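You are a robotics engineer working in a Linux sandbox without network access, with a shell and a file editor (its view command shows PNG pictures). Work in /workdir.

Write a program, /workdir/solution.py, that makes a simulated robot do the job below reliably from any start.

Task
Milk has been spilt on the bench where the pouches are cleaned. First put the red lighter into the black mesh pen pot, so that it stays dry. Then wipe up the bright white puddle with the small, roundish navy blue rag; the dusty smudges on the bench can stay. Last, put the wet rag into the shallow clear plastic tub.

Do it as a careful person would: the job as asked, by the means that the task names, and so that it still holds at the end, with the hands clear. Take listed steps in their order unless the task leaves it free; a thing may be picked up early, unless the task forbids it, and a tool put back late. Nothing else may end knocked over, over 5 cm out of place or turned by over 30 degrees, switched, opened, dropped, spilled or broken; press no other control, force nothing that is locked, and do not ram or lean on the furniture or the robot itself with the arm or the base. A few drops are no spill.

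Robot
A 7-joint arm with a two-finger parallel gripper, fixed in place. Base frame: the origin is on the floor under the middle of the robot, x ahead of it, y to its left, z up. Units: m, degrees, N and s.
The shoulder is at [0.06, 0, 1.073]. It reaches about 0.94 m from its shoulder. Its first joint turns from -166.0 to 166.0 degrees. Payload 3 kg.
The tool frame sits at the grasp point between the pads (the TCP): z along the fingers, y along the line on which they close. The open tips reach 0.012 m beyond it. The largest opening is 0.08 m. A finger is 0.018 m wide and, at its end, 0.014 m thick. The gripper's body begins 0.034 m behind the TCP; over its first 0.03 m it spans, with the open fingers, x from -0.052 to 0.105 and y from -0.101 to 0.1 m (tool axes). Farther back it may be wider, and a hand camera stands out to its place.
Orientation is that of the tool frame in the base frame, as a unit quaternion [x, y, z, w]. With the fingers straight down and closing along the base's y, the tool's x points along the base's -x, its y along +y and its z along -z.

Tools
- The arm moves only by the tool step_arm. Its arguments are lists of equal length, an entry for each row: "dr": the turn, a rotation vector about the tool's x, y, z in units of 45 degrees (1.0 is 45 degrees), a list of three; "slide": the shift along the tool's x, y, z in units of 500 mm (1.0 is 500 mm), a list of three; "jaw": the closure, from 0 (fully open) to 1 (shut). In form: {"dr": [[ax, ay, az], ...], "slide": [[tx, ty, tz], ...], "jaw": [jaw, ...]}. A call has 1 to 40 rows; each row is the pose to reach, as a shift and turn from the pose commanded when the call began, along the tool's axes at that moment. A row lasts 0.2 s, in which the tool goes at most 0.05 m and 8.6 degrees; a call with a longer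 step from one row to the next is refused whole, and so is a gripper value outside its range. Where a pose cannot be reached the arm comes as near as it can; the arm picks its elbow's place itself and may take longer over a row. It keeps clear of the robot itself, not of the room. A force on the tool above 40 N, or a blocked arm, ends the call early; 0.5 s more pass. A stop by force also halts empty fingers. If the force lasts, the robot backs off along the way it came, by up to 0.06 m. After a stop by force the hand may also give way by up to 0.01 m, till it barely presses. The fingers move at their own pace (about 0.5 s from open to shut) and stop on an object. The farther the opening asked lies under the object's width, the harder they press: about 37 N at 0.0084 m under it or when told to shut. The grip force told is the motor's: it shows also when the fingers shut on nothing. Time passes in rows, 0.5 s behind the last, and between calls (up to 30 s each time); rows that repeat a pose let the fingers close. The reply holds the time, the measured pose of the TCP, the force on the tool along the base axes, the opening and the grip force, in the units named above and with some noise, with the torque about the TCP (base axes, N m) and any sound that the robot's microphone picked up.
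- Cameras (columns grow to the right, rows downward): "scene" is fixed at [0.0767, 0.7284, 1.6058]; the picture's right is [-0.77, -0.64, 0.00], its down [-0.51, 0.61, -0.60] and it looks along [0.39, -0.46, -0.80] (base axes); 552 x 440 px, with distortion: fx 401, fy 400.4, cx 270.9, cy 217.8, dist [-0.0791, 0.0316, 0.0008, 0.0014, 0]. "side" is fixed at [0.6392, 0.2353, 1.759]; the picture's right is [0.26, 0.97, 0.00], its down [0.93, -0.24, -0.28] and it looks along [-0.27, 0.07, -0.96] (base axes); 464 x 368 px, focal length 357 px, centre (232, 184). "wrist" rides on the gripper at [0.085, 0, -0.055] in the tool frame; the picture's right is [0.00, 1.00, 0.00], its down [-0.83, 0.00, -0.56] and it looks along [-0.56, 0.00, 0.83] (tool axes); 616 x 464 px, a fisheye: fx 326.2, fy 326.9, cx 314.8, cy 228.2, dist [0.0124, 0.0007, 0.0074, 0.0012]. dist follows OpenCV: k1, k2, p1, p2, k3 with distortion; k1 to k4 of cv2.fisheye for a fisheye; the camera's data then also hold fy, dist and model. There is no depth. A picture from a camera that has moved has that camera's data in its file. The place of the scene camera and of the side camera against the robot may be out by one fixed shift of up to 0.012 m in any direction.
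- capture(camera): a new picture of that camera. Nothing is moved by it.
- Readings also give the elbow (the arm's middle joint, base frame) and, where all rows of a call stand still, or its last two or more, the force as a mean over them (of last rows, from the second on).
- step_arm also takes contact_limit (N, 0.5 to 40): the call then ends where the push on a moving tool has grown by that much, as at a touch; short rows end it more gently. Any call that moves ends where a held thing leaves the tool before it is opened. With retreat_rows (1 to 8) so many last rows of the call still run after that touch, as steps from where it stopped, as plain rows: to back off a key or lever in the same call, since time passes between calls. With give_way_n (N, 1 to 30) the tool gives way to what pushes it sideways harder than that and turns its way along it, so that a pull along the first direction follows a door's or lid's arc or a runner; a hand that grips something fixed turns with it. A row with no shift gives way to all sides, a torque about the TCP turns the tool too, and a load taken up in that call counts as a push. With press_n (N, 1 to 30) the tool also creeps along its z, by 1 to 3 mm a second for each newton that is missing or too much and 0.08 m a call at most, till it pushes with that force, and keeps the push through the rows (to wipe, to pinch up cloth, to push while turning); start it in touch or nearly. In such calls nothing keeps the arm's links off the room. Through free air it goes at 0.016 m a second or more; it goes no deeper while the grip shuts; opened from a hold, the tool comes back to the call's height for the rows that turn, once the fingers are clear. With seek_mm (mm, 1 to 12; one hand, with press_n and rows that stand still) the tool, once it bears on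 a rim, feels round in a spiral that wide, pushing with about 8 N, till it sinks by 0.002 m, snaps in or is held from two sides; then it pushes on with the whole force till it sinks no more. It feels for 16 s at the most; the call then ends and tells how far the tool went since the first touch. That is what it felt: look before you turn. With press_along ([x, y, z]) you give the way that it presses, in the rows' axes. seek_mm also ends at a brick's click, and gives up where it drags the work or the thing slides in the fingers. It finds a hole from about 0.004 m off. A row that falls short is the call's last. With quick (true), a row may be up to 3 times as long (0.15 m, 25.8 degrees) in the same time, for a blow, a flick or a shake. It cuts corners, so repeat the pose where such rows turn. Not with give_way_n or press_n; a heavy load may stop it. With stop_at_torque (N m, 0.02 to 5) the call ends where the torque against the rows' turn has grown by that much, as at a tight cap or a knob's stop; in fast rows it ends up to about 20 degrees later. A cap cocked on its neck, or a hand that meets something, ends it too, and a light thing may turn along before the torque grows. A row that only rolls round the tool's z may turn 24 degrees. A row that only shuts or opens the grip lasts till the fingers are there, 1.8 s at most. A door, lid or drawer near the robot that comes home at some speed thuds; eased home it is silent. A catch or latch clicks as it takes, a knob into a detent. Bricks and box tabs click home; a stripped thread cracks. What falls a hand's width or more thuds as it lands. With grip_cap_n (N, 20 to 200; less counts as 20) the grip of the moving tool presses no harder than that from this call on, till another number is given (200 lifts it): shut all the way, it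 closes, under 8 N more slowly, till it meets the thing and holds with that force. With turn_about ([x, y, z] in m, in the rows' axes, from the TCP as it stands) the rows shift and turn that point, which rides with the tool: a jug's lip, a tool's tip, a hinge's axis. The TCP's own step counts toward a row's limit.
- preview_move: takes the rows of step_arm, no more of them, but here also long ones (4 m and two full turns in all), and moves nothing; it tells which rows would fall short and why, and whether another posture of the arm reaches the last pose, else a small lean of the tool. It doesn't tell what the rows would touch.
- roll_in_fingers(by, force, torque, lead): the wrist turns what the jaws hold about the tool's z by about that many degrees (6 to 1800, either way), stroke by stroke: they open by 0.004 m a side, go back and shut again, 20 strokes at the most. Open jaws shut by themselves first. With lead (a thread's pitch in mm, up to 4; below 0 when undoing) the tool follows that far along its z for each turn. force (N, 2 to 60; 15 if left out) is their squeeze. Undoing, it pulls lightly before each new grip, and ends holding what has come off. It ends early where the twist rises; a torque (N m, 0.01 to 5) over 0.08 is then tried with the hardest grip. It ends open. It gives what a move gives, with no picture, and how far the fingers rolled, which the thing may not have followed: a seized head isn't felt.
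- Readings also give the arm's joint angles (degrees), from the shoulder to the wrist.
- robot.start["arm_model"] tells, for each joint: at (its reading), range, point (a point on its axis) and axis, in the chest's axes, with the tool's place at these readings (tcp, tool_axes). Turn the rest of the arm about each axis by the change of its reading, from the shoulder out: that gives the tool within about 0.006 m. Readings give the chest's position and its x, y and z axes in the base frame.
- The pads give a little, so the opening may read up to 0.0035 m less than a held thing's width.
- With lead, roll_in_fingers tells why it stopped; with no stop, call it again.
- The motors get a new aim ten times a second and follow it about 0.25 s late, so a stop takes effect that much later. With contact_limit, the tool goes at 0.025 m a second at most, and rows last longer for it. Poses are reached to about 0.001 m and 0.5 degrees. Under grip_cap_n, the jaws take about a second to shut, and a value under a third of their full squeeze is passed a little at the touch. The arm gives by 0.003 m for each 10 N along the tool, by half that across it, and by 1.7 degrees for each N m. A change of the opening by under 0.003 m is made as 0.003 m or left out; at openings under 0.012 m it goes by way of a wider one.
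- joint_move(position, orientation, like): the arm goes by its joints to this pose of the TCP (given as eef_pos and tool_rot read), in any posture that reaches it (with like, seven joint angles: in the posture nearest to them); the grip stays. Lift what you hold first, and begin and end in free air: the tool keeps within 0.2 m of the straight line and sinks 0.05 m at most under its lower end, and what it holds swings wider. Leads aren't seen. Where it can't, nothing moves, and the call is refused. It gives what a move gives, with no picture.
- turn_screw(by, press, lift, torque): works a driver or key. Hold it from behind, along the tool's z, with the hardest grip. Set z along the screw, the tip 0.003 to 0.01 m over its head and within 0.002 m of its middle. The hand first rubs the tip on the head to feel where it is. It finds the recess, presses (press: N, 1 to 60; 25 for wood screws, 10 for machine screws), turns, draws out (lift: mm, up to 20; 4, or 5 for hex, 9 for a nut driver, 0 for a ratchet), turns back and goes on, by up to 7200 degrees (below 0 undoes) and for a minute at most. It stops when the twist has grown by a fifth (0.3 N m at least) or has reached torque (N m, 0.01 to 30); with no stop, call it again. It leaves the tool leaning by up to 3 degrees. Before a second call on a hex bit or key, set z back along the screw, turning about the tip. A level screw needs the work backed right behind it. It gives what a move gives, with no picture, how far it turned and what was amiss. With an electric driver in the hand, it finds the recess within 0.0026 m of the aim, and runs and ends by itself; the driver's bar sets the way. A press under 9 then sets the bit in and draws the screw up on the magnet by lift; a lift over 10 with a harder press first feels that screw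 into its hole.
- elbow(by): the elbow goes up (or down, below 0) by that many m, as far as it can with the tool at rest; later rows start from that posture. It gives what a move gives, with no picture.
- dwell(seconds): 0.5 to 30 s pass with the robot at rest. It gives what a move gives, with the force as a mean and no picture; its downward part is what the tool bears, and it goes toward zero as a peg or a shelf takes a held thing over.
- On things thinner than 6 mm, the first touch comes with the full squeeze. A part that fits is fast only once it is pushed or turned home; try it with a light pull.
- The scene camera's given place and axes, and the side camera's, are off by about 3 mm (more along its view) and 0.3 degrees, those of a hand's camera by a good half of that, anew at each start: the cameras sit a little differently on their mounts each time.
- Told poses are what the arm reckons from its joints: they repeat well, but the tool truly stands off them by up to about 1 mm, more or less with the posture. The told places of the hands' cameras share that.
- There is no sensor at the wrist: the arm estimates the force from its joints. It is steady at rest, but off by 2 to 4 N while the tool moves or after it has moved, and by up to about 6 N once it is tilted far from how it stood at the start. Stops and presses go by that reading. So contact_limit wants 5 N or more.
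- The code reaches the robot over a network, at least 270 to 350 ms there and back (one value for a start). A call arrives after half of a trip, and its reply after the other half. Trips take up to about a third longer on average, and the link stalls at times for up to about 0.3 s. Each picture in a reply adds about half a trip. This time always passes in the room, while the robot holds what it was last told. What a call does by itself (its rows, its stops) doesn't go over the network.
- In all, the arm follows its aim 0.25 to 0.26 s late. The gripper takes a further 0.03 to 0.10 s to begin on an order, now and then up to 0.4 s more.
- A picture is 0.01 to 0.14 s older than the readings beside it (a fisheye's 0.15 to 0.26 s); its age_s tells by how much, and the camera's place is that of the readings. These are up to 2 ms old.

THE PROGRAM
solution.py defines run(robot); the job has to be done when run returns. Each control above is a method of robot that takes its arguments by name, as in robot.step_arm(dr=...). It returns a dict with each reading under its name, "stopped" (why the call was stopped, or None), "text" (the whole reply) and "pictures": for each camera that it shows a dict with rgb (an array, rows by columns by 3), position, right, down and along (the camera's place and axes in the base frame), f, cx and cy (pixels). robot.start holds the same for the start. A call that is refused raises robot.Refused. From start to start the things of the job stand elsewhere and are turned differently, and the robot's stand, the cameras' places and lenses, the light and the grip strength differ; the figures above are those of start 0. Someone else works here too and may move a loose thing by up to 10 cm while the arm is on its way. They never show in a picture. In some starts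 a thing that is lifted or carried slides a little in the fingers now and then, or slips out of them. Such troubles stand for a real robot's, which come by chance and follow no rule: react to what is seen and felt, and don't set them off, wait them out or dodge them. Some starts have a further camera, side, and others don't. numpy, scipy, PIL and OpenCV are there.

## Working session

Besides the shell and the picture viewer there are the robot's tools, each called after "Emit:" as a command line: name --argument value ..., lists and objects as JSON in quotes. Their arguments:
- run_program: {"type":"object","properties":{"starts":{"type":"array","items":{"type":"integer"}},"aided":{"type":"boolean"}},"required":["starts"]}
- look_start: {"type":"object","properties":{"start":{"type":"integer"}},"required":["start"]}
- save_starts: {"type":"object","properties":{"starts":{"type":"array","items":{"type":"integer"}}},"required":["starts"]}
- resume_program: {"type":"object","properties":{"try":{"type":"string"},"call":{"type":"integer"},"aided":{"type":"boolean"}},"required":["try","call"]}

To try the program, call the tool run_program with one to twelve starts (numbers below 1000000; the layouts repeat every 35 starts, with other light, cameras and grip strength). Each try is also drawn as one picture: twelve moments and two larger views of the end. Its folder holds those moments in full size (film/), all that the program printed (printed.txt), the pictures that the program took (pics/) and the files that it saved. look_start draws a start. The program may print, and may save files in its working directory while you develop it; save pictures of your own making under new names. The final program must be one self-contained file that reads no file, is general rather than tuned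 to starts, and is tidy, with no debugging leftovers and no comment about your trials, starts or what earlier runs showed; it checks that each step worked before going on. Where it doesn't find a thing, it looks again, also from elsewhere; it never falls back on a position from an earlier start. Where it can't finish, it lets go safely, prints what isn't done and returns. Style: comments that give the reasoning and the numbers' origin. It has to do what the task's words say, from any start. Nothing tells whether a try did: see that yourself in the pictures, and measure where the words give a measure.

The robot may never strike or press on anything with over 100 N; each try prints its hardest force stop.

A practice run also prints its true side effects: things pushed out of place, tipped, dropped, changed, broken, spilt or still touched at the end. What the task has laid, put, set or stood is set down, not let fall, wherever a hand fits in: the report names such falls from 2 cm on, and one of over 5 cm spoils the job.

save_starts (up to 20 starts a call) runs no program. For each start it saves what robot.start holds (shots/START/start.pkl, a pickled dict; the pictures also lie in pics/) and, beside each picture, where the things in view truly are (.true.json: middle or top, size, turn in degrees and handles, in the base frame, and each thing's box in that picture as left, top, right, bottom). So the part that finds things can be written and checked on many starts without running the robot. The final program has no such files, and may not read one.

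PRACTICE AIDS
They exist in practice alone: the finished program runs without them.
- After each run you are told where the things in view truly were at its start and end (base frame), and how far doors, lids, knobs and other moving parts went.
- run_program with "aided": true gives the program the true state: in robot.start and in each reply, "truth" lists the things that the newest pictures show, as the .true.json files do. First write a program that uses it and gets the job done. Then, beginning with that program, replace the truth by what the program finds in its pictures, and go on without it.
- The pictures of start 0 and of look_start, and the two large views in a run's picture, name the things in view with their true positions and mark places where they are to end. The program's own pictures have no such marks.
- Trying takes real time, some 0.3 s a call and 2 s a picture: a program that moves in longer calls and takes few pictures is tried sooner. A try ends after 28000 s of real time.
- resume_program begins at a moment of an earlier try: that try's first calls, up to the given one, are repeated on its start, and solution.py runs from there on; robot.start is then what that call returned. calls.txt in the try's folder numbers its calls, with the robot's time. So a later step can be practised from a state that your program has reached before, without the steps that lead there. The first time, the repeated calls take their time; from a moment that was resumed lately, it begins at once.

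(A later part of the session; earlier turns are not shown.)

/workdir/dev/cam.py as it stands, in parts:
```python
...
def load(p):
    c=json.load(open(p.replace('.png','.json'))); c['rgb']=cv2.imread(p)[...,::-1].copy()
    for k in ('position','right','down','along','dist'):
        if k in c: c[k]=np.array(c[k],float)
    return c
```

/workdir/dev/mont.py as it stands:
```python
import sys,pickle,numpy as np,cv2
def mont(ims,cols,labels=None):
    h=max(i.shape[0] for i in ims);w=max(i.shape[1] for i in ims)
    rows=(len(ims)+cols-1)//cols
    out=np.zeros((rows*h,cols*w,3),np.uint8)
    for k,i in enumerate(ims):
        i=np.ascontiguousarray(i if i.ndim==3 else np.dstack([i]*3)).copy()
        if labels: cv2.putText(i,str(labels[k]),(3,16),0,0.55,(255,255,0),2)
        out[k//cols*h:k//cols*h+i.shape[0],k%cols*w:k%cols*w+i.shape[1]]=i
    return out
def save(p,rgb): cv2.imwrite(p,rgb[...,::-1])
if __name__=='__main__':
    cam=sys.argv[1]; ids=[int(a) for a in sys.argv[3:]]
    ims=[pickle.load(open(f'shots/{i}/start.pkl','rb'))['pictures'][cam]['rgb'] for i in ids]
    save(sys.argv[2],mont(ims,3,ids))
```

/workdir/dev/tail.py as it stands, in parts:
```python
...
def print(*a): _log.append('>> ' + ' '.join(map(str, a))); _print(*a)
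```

View /workdir/dev/a.png

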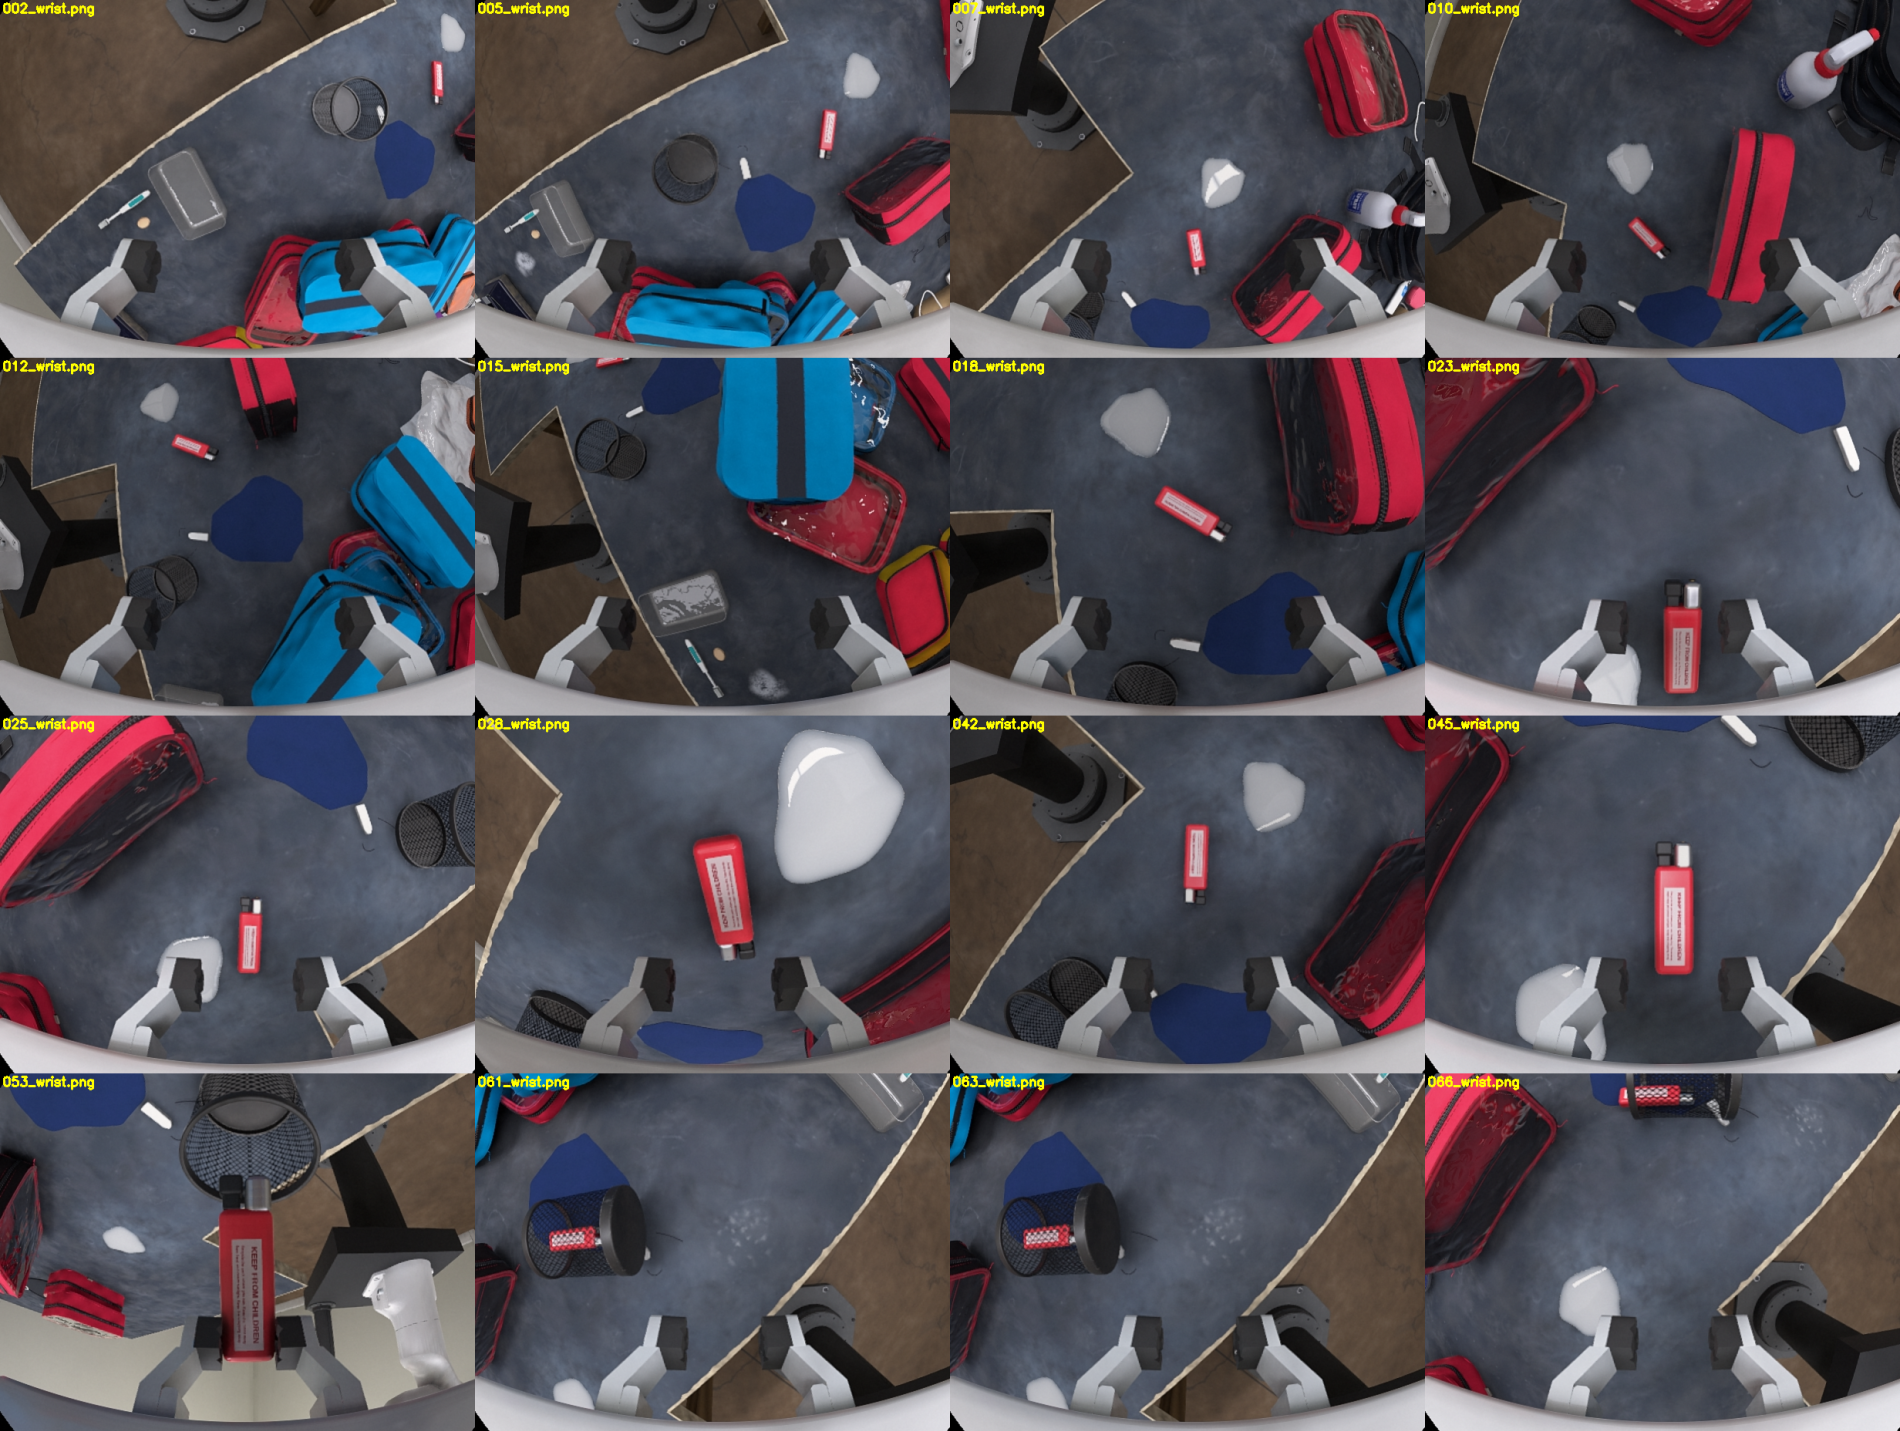

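```bash
cd /workdir; cat > dev/tr.py <<'E'
import pickle,sys,glob,numpy as np
st,calls=pickle.load(open(glob.glob(f'/workdir/runs/{sys.argv[1]}/rec.pkl')[0],'rb'))
a=int(sys.argv[2]) if len(sys.argv)>2 else 0; b=int(sys.argv[3]) if len(sys.argv)>3 else 999
last={}
for i,(n,k,o) in enumerate(calls,1):
    if not isinstance(o,dict): continue
    out=[]
    for t in o.get('truth',[]):
        key=t['name']
        if 'slim red' in key or 'key' in key: continue
        c=np.array(t.get('centre',t.get('top',[0,0,0])))
        if key in last and (np.linalg.norm(c-last[key][0])>0.0025 or abs(t.get('tilt',0)-last[key][1])>2): out.append(f"{key.split()[-1]} {c.tolist()} {t.get('yaw','')} {t.get('tilt','')}")
        elif key in last: continue
        last[key]=c,t.get('tilt',0)
    if out and a<=i<=b: print(i,n[:4],o.get('eef_pos',''),'|','; '.join(out))
E
python dev/tr.py 009_start0 0 50; cut -c1-170 runs/009_start51/log.txt | sed -n '36,200p' | grep -v -e capture -e 'cheapest look'
```

```text
7 step [0.3268, 0.679, 1.0621] | pouch [0.028, 0.83, 0.79]  
8 capt  | pouch [0.028, 0.815, 0.847]  ; pouch [0.028, 0.83, 0.79]  
15 step [0.37, 0.5532, 0.9401] | pouch [0.028, 0.815, 0.847]  
16 step [0.3344, 0.565, 0.8216] | lighter [0.306, 0.55, 0.766] -165.0 0; pouch [0.028, 0.83, 0.79]  
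17 capt  | thread [0.473, 0.431, 0.76]  ; pouch [0.028, 0.815, 0.847]  ; pouch [0.028, 0.83, 0.79]  
18 step [0.3217, 0.5606, 0.9296] | thread [0.435, 0.451, 0.76]  ; thread [0.473, 0.431, 0.76]  ; pouch [0.028, 0.815, 0.847]  ; pouch [0.028, 0.83, 0.79]  
19 capt  | pouch [0.028, 0.815, 0.847]  ; pouch [0.028, 0.83, 0.79]  
20 step [0.3068, 0.5471, 0.8192] | pouch [0.028, 0.815, 0.847]  ; pouch [0.028, 0.83, 0.79]  
21 capt  | pouch [0.028, 0.815, 0.847]  ; pouch [0.028, 0.83, 0.79]  
22 step [0.3112, 0.5523, 0.7988] | pouch [0.028, 0.815, 0.847]  ; pouch [0.028, 0.83, 0.79]  
23 step [0.3107, 0.5532, 0.7729] | pouch [0.028, 0.815, 0.847]  ; pouch [0.028, 0.83, 0.79]  
24 step [0.3107, 0.5534, 0.7734] | lighter [0.303, 0.553, 0.766] -175.0 1; pouch [0.028, 0.815, 0.847]  ; pouch [0.028, 0.83, 0.79]  
25 step [0.3113, 0.5527, 0.7987] | lighter [0.304, 0.552, 0.792] -176.0 1; pouch [0.028, 0.815, 0.847]  ; pouch [0.028, 0.83, 0.79]  
26 step [0.3359, 0.5176, 0.7983] | lighter [0.328, 0.517, 0.791] 180.0 0; pouch [0.028, 0.815, 0.847]  ; pouch [0.028, 0.83, 0.79]  
27 step [0.3371, 0.5168, 0.7896] | lighter [0.329, 0.516, 0.782] 180.0 1; pouch [0.028, 0.815, 0.847]  ; pouch [0.028, 0.83, 0.79]  
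28 step [0.3369, 0.5174, 0.7733] | lighter [0.329, 0.517, 0.766] 180.0 1; pouch [0.028, 0.815, 0.847]  ; pouch [0.028, 0.83, 0.79]  
29 step [0.3368, 0.5173, 0.7733] | pouch [0.028, 0.815, 0.847]  ; pouch [0.028, 0.83, 0.79]  
30 step [0.337, 0.517, 0.8138] | pouch [0.028, 0.815, 0.847]  ; pouch [0.028, 0.83, 0.79]  
33 step [0.296, 0.519, 0.8226] | pouch [0.028, 0.815, 0.847]  ; pouch [0.028, 0.83, 0.79]  
34 capt  | thread [0.435, 0.451, 0.76]  ; thread [0.473, 0.431, 0.76]  ; pouch [0.028, 0.815, 0.847]  ; pouch [0.028, 0.83, 0.79]  
35 step [0.2975, 0.5141, 0.8019] | thread [0.435, 0.451, 0.76]  ; thread [0.473, 0.431, 0.76]  ; pouch [0.028, 0.815, 0.847]  ; pouch [0.028, 0.83, 0.79]  
36 step [0.2975, 0.5132, 0.7767] | thread [0.435, 0.451, 0.76]  ; thread [0.473, 0.431, 0.76]  ; pouch [0.028, 0.815, 0.847]  ; pouch [0.028, 0.83, 0.79]  
37 step [0.2974, 0.5133, 0.7769] | lighter [0.33, 0.514, 0.766] -178.0 1; thread [0.435, 0.451, 0.76]  ; thread [0.473, 0.431, 0.76]  ; pouch [0.028, 0.815, 0.847]  ; pouch [0.028, 0.83, 0.79]  
38 step [0.2974, 0.5135, 0.8014] | lighter [0.329, 0.514, 0.791] -179.0 1; thread [0.435, 0.451, 0.76]  ; thread [0.473, 0.431, 0.76]  ; pouch [0.028, 0.815, 0.847]  ; pouch [0.028, 0.83, 0.79]  
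39 step [0.4699, 0.3822, 0.9576] | lighter [0.476, 0.383, 0.924] -179.0 62; thread [0.435, 0.451, 0.76]  
41 step [0.4671, 0.3788, 0.9437] | lighter [0.473, 0.379, 0.911] -180.0 63
42 step [0.4669, 0.3787, 0.8653] | lighter [0.473, 0.379, 0.832] -179.0 63
43 step [0.4677, 0.378, 0.8651] | lighter [0.47, 0.379, 0.802] 180.0 58
44 step [0.4672, 0.3776, 0.9162] | lighter [0.469, 0.378, 0.853] -180.0 58; pot [0.477, 0.378, 0.861] 45.0 2
45 step [0.4298, 0.3811, 0.9304] | lighter [0.477, 0.534, 0.773] 91.0 6; pot [0.48, 0.506, 0.803] -2.0 93
49 step [0.2837, 0.5119, 0.9298] | pouch [0.028, 0.815, 0.847]  ; pouch [0.028, 0.83, 0.79]  
50 capt  | pouch [0.028, 0.815, 0.847]  ; pouch [0.028, 0.83, 0.79]  
13 step_ 12  t33.1 p[0.351, 0.6363, 0.9291] F[-0.2, -0.2, 0.0] w0.0801/0.1 q[48, 31, 22, 103, -57, 41, -89]  
   bar [0.4    0.6561] [0.069  0.0256] [np.float32(-0.21884263), np.float32(0.5517022)]
   foot grip [   0.4149    0.6762    0.7762 -306.6342   20.        0.    ] inf
   cheapest take the lighter 1.1330233252399426 30 990
   cheapest lay the lighter down 2.869454309799443 246 2352
   relay [  0.3955   0.6501   0.7762  53.3658 -20.       0.    ] 0.039 1.1330233252399426 [  0.3955   0.5601   0.7762 157.7003 -20.       0.    ]
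15 step_ 40  t43.8 p[0.3868, 0.6473, 0.8404] F[-0.6, -0.1, -0.1] w0.0388/0.1 q[60, 41, 3, 100, -15, 19, 21]  
16 step_ 7  t46.1 p[0.3959, 0.6502, 0.8222] F[-1.1, -0.6, 1.0] w0.0388/0.1 q[60, 44, 3, 98, -15, 19, 21]  
   bar [0.4045 0.6622] [0.0813 0.0253] [np.float32(-0.015763246), np.float32(0.63994366)]
   pot Thing(xy=array([0.2737, 0.1674]), yaw=0.0) 0.0
18 step_ 2  t48.3 p[0.3997, 0.656, 0.8005] F[-1.0, -0.7, 0.8] w0.0388/0.2 q[61, 48, 2, 95, -15, 18, 23]  
19 step_ 5 {'contact_limit': 8} t50.3 p[0.3999, 0.6566, 0.776] F[-0.2, 0.2, 0.2] w0.0388/0.1 q[61, 51, 1, 93, -15, 17, 23]  
20 step_ 3  t52.0 p[0.4, 0.6565, 0.776] F[-0.2, 0.2, 0.2] w0.022/43.0 q[61, 51, 1, 93, -15, 17, 23]  
21 step_ 3  t53.5 p[0.4, 0.6563, 0.8015] F[-0.7, -1.1, -1.9] w0.022/43.1 q[60, 48, 2, 95, -15, 18, 22]  
22 step_ 25  t57.0 p[0.4221, 0.587, 0.8011] F[-1.6, 0.7, -1.0] w0.0/33.1 q[25, 49, 33, 104, -21, 21, -37] stopped in row 11: the held thing left the tool; the commanded p
>> a move ended early: stopped in row 11: the held thing left the tool; the commanded pose is now the measured one; trying again
23 step_ 1  t58.2 p[0.422, 0.5868, 0.8097] F[-1.3, 1.7, -2.8] w0.0/33.4 q[25, 48, 33, 104, -21, 22, -37]  
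24 step_ 31  t66.3 p[0.3531, 0.6542, 0.9301] F[0.1, -0.3, 1.4] w0.0/33.1 q[45, 39, 32, 93, -60, 57, -77]  
   bar [0.4202 0.6057] [0.0696 0.0258] [np.float32(-0.23638621), np.float32(0.53121656)]
   foot grip [   0.4213    0.6306    0.7762 -272.6838   20.        0.    ] inf
   cheapest take the lighter 0.0 142 990
   cheapest lay the lighter down 1.769210280520007 268 2080
   relay [ 0.4198  0.5982  0.7738 87.3162  0.      0.    ] 0.039 0.0 [  0.3898   0.5682   0.7738 153.9725   0.       0.    ]
26 step_ 33  t75.1 p[0.4207, 0.5977, 0.819] F[-0.8, 1.8, 1.7] w0.0388/0.0 q[37, 49, 27, 90, -27, 48, -14]  
   bar [0.4203 0.61  ] [0.0741 0.0245] [np.float32(-0.28362113), np.float32(0.6428735)]
   pot Thing(xy=array([0.4457, 0.5824]), yaw=0.0) 0.08932657539844513
28 step_ 2  t77.2 p[0.4196, 0.6025, 0.7995] F[-0.8, -1.8, 0.4] w0.0388/0.0 q[38, 51, 26, 88, -28, 47, -13]  
29 step_ 6 {'contact_limit': 8} t79.3 p[0.4204, 0.6031, 0.773] F[-1.4, 0.7, 1.0] w0.0388/0.0 q[39, 54, 25, 86, -28, 46, -13]  
30 step_ 3  t81.0 p[0.4204, 0.6031, 0.7731] F[-1.5, 0.7, 1.0] w0.022/43.2 q[39, 54, 25, 86, -28, 46, -13]  
31 step_ 3  t82.7 p[0.4194, 0.6025, 0.799] F[-1.3, 0.0, -0.3] w0.022/43.2 q[38, 51, 26, 88, -27, 47, -14]  
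32 step_ 28  t89.5 p[0.3897, 0.5682, 0.7987] F[-0.7, -0.7, 0.0] w0.022/43.0 q[27, 49, 36, 100, -39, 45, -71]  
33 step_ 1  t90.6 p[0.3898, 0.5683, 0.7885] F[-2.2, -0.5, 2.1] w0.022/42.8 q[28, 50, 36, 99, -39, 45, -71]  
34 step_ 5 {'contact_limit': 6} t92.5 p[0.3903, 0.5678, 0.7747] F[-0.5, -0.2, 1.8] w0.022/43.1 q[29, 51, 34, 98, -40, 43, -70]  
35 step_ 3  t94.2 p[0.3903, 0.5678, 0.7745] F[-0.5, -0.3, 1.9] w0.0399/0.0 q[29, 51, 34, 98, -40, 43, -70]  
36 step_ 3  t95.8 p[0.3901, 0.5677, 0.8136] F[-0.6, 0.7, -0.3] w0.0399/0.2 q[26, 48, 38, 100, -39, 47, -71]  
37 step_ 11  t99.8 p[0.3498, 0.5911, 0.9307] F[0.3, 1.2, -1.0] w0.0399/0.1 q[45, 36, 31, 95, -50, 71, -52]  
   bar [0.3861 0.5692] [0.0254 0.0689] [np.float32(-0.27150983), np.float32(0.56391513)]
39 step_ 7  t102.9 p[0.3636, 0.5796, 0.8209] F[0.8, 0.2, 0.0] w0.0399/0.0 q[51, 46, 24, 94, -62, 68, -46]  
   pot Thing(xy=array([0.3257, 0.4669]), yaw=0.0) 0.12206773459911346
>> the lighter is not where it was; trying again
41 step_ 7  t106.4 p[0.3527, 0.5893, 0.9305] F[0.5, 0.3, -1.8] w0.0399/0.1 q[46, 36, 30, 94, -50, 71, -53]  
43 step_ 9  t110.1 p[0.353, 0.5887, 1.0601] F[-1.2, 0.4, -0.3] w0.0399/0.1 q[45, 27, 33, 88, -44, 82, -61]  
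44 joint 0  t112.9 p[0.1935, 0.5728, 1.0604] F[1.6, 0.6, -0.7] w0.0399/0.1 q[107, 11, -23, 109, -29, 68, -53]  
46 step_ 6  t115.8 p[0.3941, 0.4584, 1.0539] F[0.1, 0.3, -0.1] w0.0399/0.0 q[92, 0, -30, 126, -52, 51, -64]  
48 step_ 5  t119.1 p[0.534, 0.2961, 1.0544] F[-0.2, -1.3, -0.2] w0.0399/0.0 q[85, -6, -47, 133, -62, 42, -70]  
50 step_ 5  t121.7 p[0.7193, 0.4074, 1.0596] F[-1.7, 0.1, -0.7] w0.0399/0.0 q[59, 41, -32, 72, -8, 59, -109]  
52 step_ 7  t125.5 p[0.5191, 0.6216, 1.0605] F[-1.6, 1.7, 0.1] w0.0399/0.0 q[78, 39, -27, 73, -12, 59, -108]  
54 step_ 7  t129.2 p[0.2512, 0.751, 1.0606] F[-0.1, -0.9, 0.8] w0.0399/0.0 q[94, 39, -19, 71, -18, 61, -105]  
   bar [0.2895 0.5784] [0.0202 0.0654] [np.float32(0.061984565), np.float32(-0.21338746)]
   bar [0.2931 0.5858] [0.0258 0.0677] [np.float32(0.09180507), np.float32(0.5102612)]
   bar [0.2945 0.5834] [0.027  0.0694] [np.float32(0.24365215), np.float32(0.5514611)]
   foot grip [  0.2712   0.5926   0.7768 158.6293  38.       0.    ] 10.224852071005916
   cheapest take the lighter 10.224852071005916 102 990
   cheapest lay the lighter down 1.9458303133465296 707 2384
   relay [  0.3014   0.5807   0.7738 -21.3707   0.       0.    ] 0.039 10.224852071005916 [  0.3614   0.5207   0.7738 -17.5767   0.       0.    ]
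56 step_ 40  t141.7 p[0.2857, 0.6322, 0.8921] F[-0.2, -1.1, 1.6] w0.0399/0.1 q[92, 45, -29, 81, 16, 73, -25]  
57 step_ 25  t147.7 p[0.3016, 0.5805, 0.8186] F[-0.7, 1.4, 0.2] w0.0399/0.0 q[108, 46, -44, 107, 44, 45, 62]  
   bar [0.2977 0.5836] [0.0246 0.0732] [np.float32(0.2299994), np.float32(0.36422104)]
   pot Thing(xy=array([0.2737, 0.1674]), yaw=0.0) 0.0
59 step_ 2  t149.8 p[0.3045, 0.5802, 0.7982] F[-1.5, 1.6, 0.2] w0.0399/0.0 q[106, 48, -42, 106, 44, 45, 61]  
60 step_ 5 {'contact_limit': 8} t151.7 p[0.3047, 0.581, 0.7743] F[-0.9, 1.4, 1.4] w0.0399/0.1 q[104, 50, -39, 105, 46, 42, 60]  
61 step_ 3  t153.4 p[0.3045, 0.5811, 0.7743] F[-1.0, 1.3, 1.3] w0.022/43.1 q[104, 50, -39, 105, 46, 42, 60]  
62 step_ 3  t155.0 p[0.3052, 0.5817, 0.799] F[-0.9, -0.4, -1.0] w0.022/42.4 q[105, 48, -41, 105, 44, 45, 62]  
63 step_ 9  t157.8 p[0.3609, 0.5205, 0.7985] F[-0.8, -0.7, -0.2] w0.022/42.4 q[101, 44, -42, 112, 45, 41, 49]  
64 step_ 1  t159.1 p[0.3619, 0.5202, 0.7891] F[-4.0, 0.1, -0.8] w0.022/43.3 q[100, 45, -41, 112, 46, 40, 49]  
65 step_ 6 {'contact_limit': 6} t161.2 p[0.3612, 0.521, 0.7747] F[-1.1, 1.2, 2.3] w0.022/42.7 q[100, 47, -40, 111, 48, 39, 47]  
66 step_ 3  t162.8 p[0.3614, 0.5211, 0.7734] F[-0.9, 2.3, 1.1] w0.0399/0.1 q[100, 47, -40, 111, 47, 40, 48]  
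67 step_ 3  t164.3 p[0.3613, 0.5209, 0.8134] F[0.4, 0.9, -0.4] w0.0399/0.1 q[102, 43, -43, 113, 43, 42, 50]  
68 step_ 11  t168.2 p[0.4062, 0.5087, 0.9306] F[-0.8, 1.9, -2.9] w0.0399/0.0 q[82, 35, -40, 98, 48, 78, 38]  
   bar [0.3508 0.523 ] [0.0255 0.069 ] [np.float32(-0.24858804), np.float32(0.5332748)]
70 step_ 35  t177.4 p[0.3262, 0.5303, 0.8219] F[0.9, -0.3, -0.2] w0.0399/0.2 q[100, 37, -31, 116, -33, 38, -60]  
   bar [0.3497 0.5237] [0.0243 0.0693] [np.float32(-0.21974048), np.float32(0.5916844)]
   bar [0.4689 0.6873] [0.0266 0.0623] [np.float32(-0.21109642), np.float32(-0.22914511)]
   pot Thing(xy=array([0.3577, 0.5229]), yaw=0.0) 0.06512700766324997
72 step_ 2  t179.6 p[0.3265, 0.5311, 0.8013] F[0.7, 0.6, 1.2] w0.0399/0.2 q[100, 40, -31, 115, -34, 36, -58]  
73 step_ 5 {'contact_limit': 8} t181.5 p[0.3261, 0.5313, 0.7766] F[0.5, -1.4, 0.6] w0.0399/0.0 q[100, 43, -30, 114, -33, 34, -58]  
74 step_ 3  t183.2 p[0.326, 0.5313, 0.7766] F[0.4, -1.1, 0.5] w0.022/43.0 q[100, 43, -31, 114, -33, 34, -58]  
75 step_ 3  t184.7 p[0.3261, 0.5308, 0.8024] F[1.3, -0.3, -1.0] w0.022/42.8 q[100, 40, -31, 115, -33, 36, -59]  
   cheapest reach the pot 0.7239583670811334 138 210
76 step_ 19  t189.8 p[0.501, 0.4057, 0.9587] F[-2.2, 1.7, -0.1] w0.022/42.9 q[41, 24, -4, 102, 23, 71, -137]  
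   pot Thing(xy=array([0.5057, 0.4034]), yaw=0.0) 0.5471922159194946
78 step_ 1  t191.7 p[0.498, 0.4061, 0.9438] F[-1.3, 0.2, 0.2] w0.022/43.1 q[41, 25, -4, 103, 24, 70, -136]  
79 step_ 18 {'contact_limit': 6} t196.3 p[0.4977, 0.4061, 0.8557] F[-1.8, 0.6, 0.5] w0.022/43.0 q[41, 33, -4, 104, 26, 61, -141]  
80 step_ 3  t198.2 p[0.4976, 0.4061, 0.8558] F[-1.6, 0.8, 0.7] w0.0308/0.0 q[41, 33, -4, 104, 26, 61, -141]  
81 step_ 5  t200.1 p[0.4971, 0.4057, 0.9156] F[-3.3, 0.6, -3.0] w0.0311/0.0 q[41, 27, -4, 104, 24, 66, -138]  
82 step_ 15  t205.0 p[0.4627, 0.4184, 0.9303] F[1.5, 0.0, 0.2] w0.0311/0.0 q[73, 15, -23, 126, -40, 35, -79]  
   pot Thing(xy=array([0.4867, 0.4094]), yaw=0.0) 0.7505670785903931
84 step_ 6  t208.6 p[0.4427, 0.4221, 0.9299] F[1.1, -0.9, -0.8] w0.0311/0.0 q[74, 14, -22, 128, -42, 35, -77]  
   red in pot 494 494
86 step_ 13  t213.7 p[0.5149, 0.5859, 0.9286] F[-0.3, -1.2, 0.1] w0.0483/0.1 q[68, 39, -14, 88, -26, 45, -94]  
   cheapest take the rag 1.0065592230983165 296 1701
88 step_ 40  t223.9 p[0.552, 0.5799, 0.8603] F[-0.7, 1.1, 0.5] w0.0483/0.1 q[65, 56, -24, 68, 22, 60, 21]  
89 step_ 7  t226.2 p[0.5604, 0.5791, 0.8436] F[-1.7, 0.6, 0.7] w0.0483/0.0 q[64, 58, -23, 66, 22, 60, 20]  
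   pot Thing(xy=array([0.5257, 0.4549]), yaw=0.0) 0.0403234139084816
   rag [0.5604 0.5788] [0.5609 0.5786] [ 0.5604  0.5788  0.774  19.1548  0.      0.    ]
91 step_ 3  t228.6 p[0.5607, 0.579, 0.7891] F[-1.1, -0.2, -0.2] w0.0483/0.1 q[62, 64, -21, 64, 23, 57, 20]  
92 step_ 4 {'contact_limit': 6} t230.2 p[0.5608, 0.5789, 0.7771] F[-0.5, 0.0, 1.0] w0.0483/0.2 q[62, 65, -21, 63, 23, 56, 20]  
93 step_ 5 {'press_n': 6} t232.1 p[0.5608, 0.5792, 0.7738] F[-1.7, 0.4, 5.5] w0.0483/0.1 q[62, 65, -21, 63, 23, 55, 20]  
94 step_ 5 {'press_n': 6} t238.8 p[0.5608, 0.5796, 0.7736] F[-0.7, -2.8, 5.7] w0.0032/20.6 q[62, 66, -21, 62, 23, 56, 20]  
95 step_ 7  t241.1 p[0.56, 0.5787, 0.871] F[-1.9, 0.6, -1.1] w0.0032/20.5 q[63, 56, -22, 65, 20, 63, 21]  
   cheapest wipe 0.4257138276350154 278 1512
96 step_ 29  t249.2 p[0.4033, 0.5946, 0.8743] F[-0.8, 0.3, -0.7] w0.0032/20.4 q[73, 38, -15, 94, 12, 49, -18]  
97 step_ 7  t251.6 p[0.3812, 0.6015, 0.7825] F[-0.9, 0.4, 1.7] w0.0032/20.3 q[72, 47, -12, 94, 14, 40, -17]  
98 step_ 5 {'press_n': 5} t253.4 p[0.3809, 0.6016, 0.7778] F[-0.9, 0.4, 2.2] w0.0032/21.0 q[72, 48, -12, 94, 14, 40, -17]  
99 step_ 35 {'press_n': 5} t261.3 p[0.2362, 0.6809, 0.7749] F[1.8, -2.4, 5.5] w0.0032/21.0 q[82, 51, -7, 87, 8, 43, 0]  
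100 step_ 7  t263.8 p[0.236, 0.6806, 0.8722] F[-0.8, 0.9, -1.2] w0.0032/20.5 q[82, 41, -8, 89, 6, 51, 1]  
101 step_ 9  t266.9 p[0.1599, 0.6625, 0.8955] F[-2.1, 0.1, -0.6] w0.0032/20.4 q[86, 33, -5, 99, 4, 49, -7]  
   milk 0 0.054950115118956255
103 step_ 37  t275.1 p[0.0605, 0.2809, 0.8937] F[-1.5, 1.2, -0.9] w0.0032/20.2 q[49, -39, 56, 174, 51, 42, -16]  
>> a move ended early: it fell short; trying again
104 step_ 14  t276.9 p[0.0608, 0.2794, 0.8933] F[-1.3, 1.6, -1.2] w0.0032/20.5 q[48, -40, 58, 174, 52, 44, -17]  
>> a move ended early: it fell short; trying again
105 step_ 12  t278.7 p[0.0607, 0.2794, 0.8933] F[-1.4, 1.6, -1.1] w0.0032/20.1 q[48, -40, 58, 174, 52, 44, -17]  
>> a move ended early: it fell short; trying again
106 step_ 13  t280.4 p[0.0607, 0.2794, 0.8933] F[-1.5, 1.6, -1.1] w0.0032/19.9 q[48, -40, 58, 174, 52, 44, -17]  
>> a move ended early: it fell short; trying again
107 step_ 16  t282.2 p[0.0607, 0.2794, 0.8933] F[-1.5, 1.6, -1.1] w0.0032/20.3 q[48, -40, 58, 174, 52, 44, -17]  
>> a move ended early: it fell short; trying again
108 step_ 18  t284.1 p[0.0607, 0.2794, 0.8933] F[-1.5, 1.6, -1.0] w0.0032/20.5 q[48, -40, 58, 174, 52, 44, -17]  
>> a move ended early: it fell short. Not done: the rag into the tub
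109 step_ 3  t285.2 p[0.0605, 0.2797, 0.8917] F[-1.4, 0.2, -0.1] w0.0032/20.8 q[48, -40, 58, 174, 52, 43, -17]  
110 step_ 17 {'contact_limit': 6} t286.5 p[0.0605, 0.2795, 0.8906] F[-0.9, 0.7, 0.5] w0.0032/20.2 q[48, -39, 58, 174, 53, 43, -17]  
```

```bash
cd /workdir; sed -i "s/if 'slim red' in key or 'key' in key: continue/if 'slim red' in key or 'key' in key or 'thread' in key or 'grey-lined' in key: continue/" dev/tr.py; grep -n -e ' tub ' -e ' white ' runs/009_start51/log.txt | head -12; python dev/tr.py 009_start51 76 84; cd dev; python - <<'E'
from cam import *
import glob
f=sorted(glob.glob('../runs/009_start51/pics/*wrist.png'))[1:]
ims=[load(p)['rgb'] for p in f[:6]+f[-7:-5]+f[-3:]+[f[11]]]
m=mont(ims,4); save('a.png',cv2.resize(m,None,fx=.75,fy=.75,interpolation=cv2.INTER_AREA))
E
```

```text
20:   tub Thing(xy=array([0.1457, 0.0169]), yaw=90.0) 0.5155871510505676
27:   white [0.6983 0.9717] 199.04 0.016293574378067093
28:   white [0.2991 1.002 ] 81.44 0.013377077073492689
29:   white [0.9278 1.0713] 55.0 0.0025512333168710545
30:   white [0.2823 0.6335] 44.44 0.033286633954186476
31:   white [0.0462 0.0886] 20.28 0.0
32:   white [0.8811 0.1026] 19.68 0.011661903789690602
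33:   white [0.949 0.982] 8.44 0.0004261645855719356
34:   white [0.7838 0.077 ] 7.32 0.005391884767924516
35:   white [0.6626 1.1158] 6.28 0.0031334627492076634
76 step [0.501, 0.4057, 0.9587] | lighter [0.506, 0.404, 0.925] 164.0 63
78 step [0.498, 0.4061, 0.9438] | lighter [0.503, 0.404, 0.91] 163.0 63
79 step [0.4977, 0.4061, 0.8557] | lighter [0.503, 0.405, 0.821] 164.0 63
80 step [0.4976, 0.4061, 0.8558] | lighter [0.499, 0.407, 0.801] 161.0 56; pot [0.506, 0.403, 0.809] -9.0 0
81 step [0.4971, 0.4057, 0.9156] | lighter [0.488, 0.41, 0.794] 156.0 40; pot [0.487, 0.41, 0.809] -11.0 0
```

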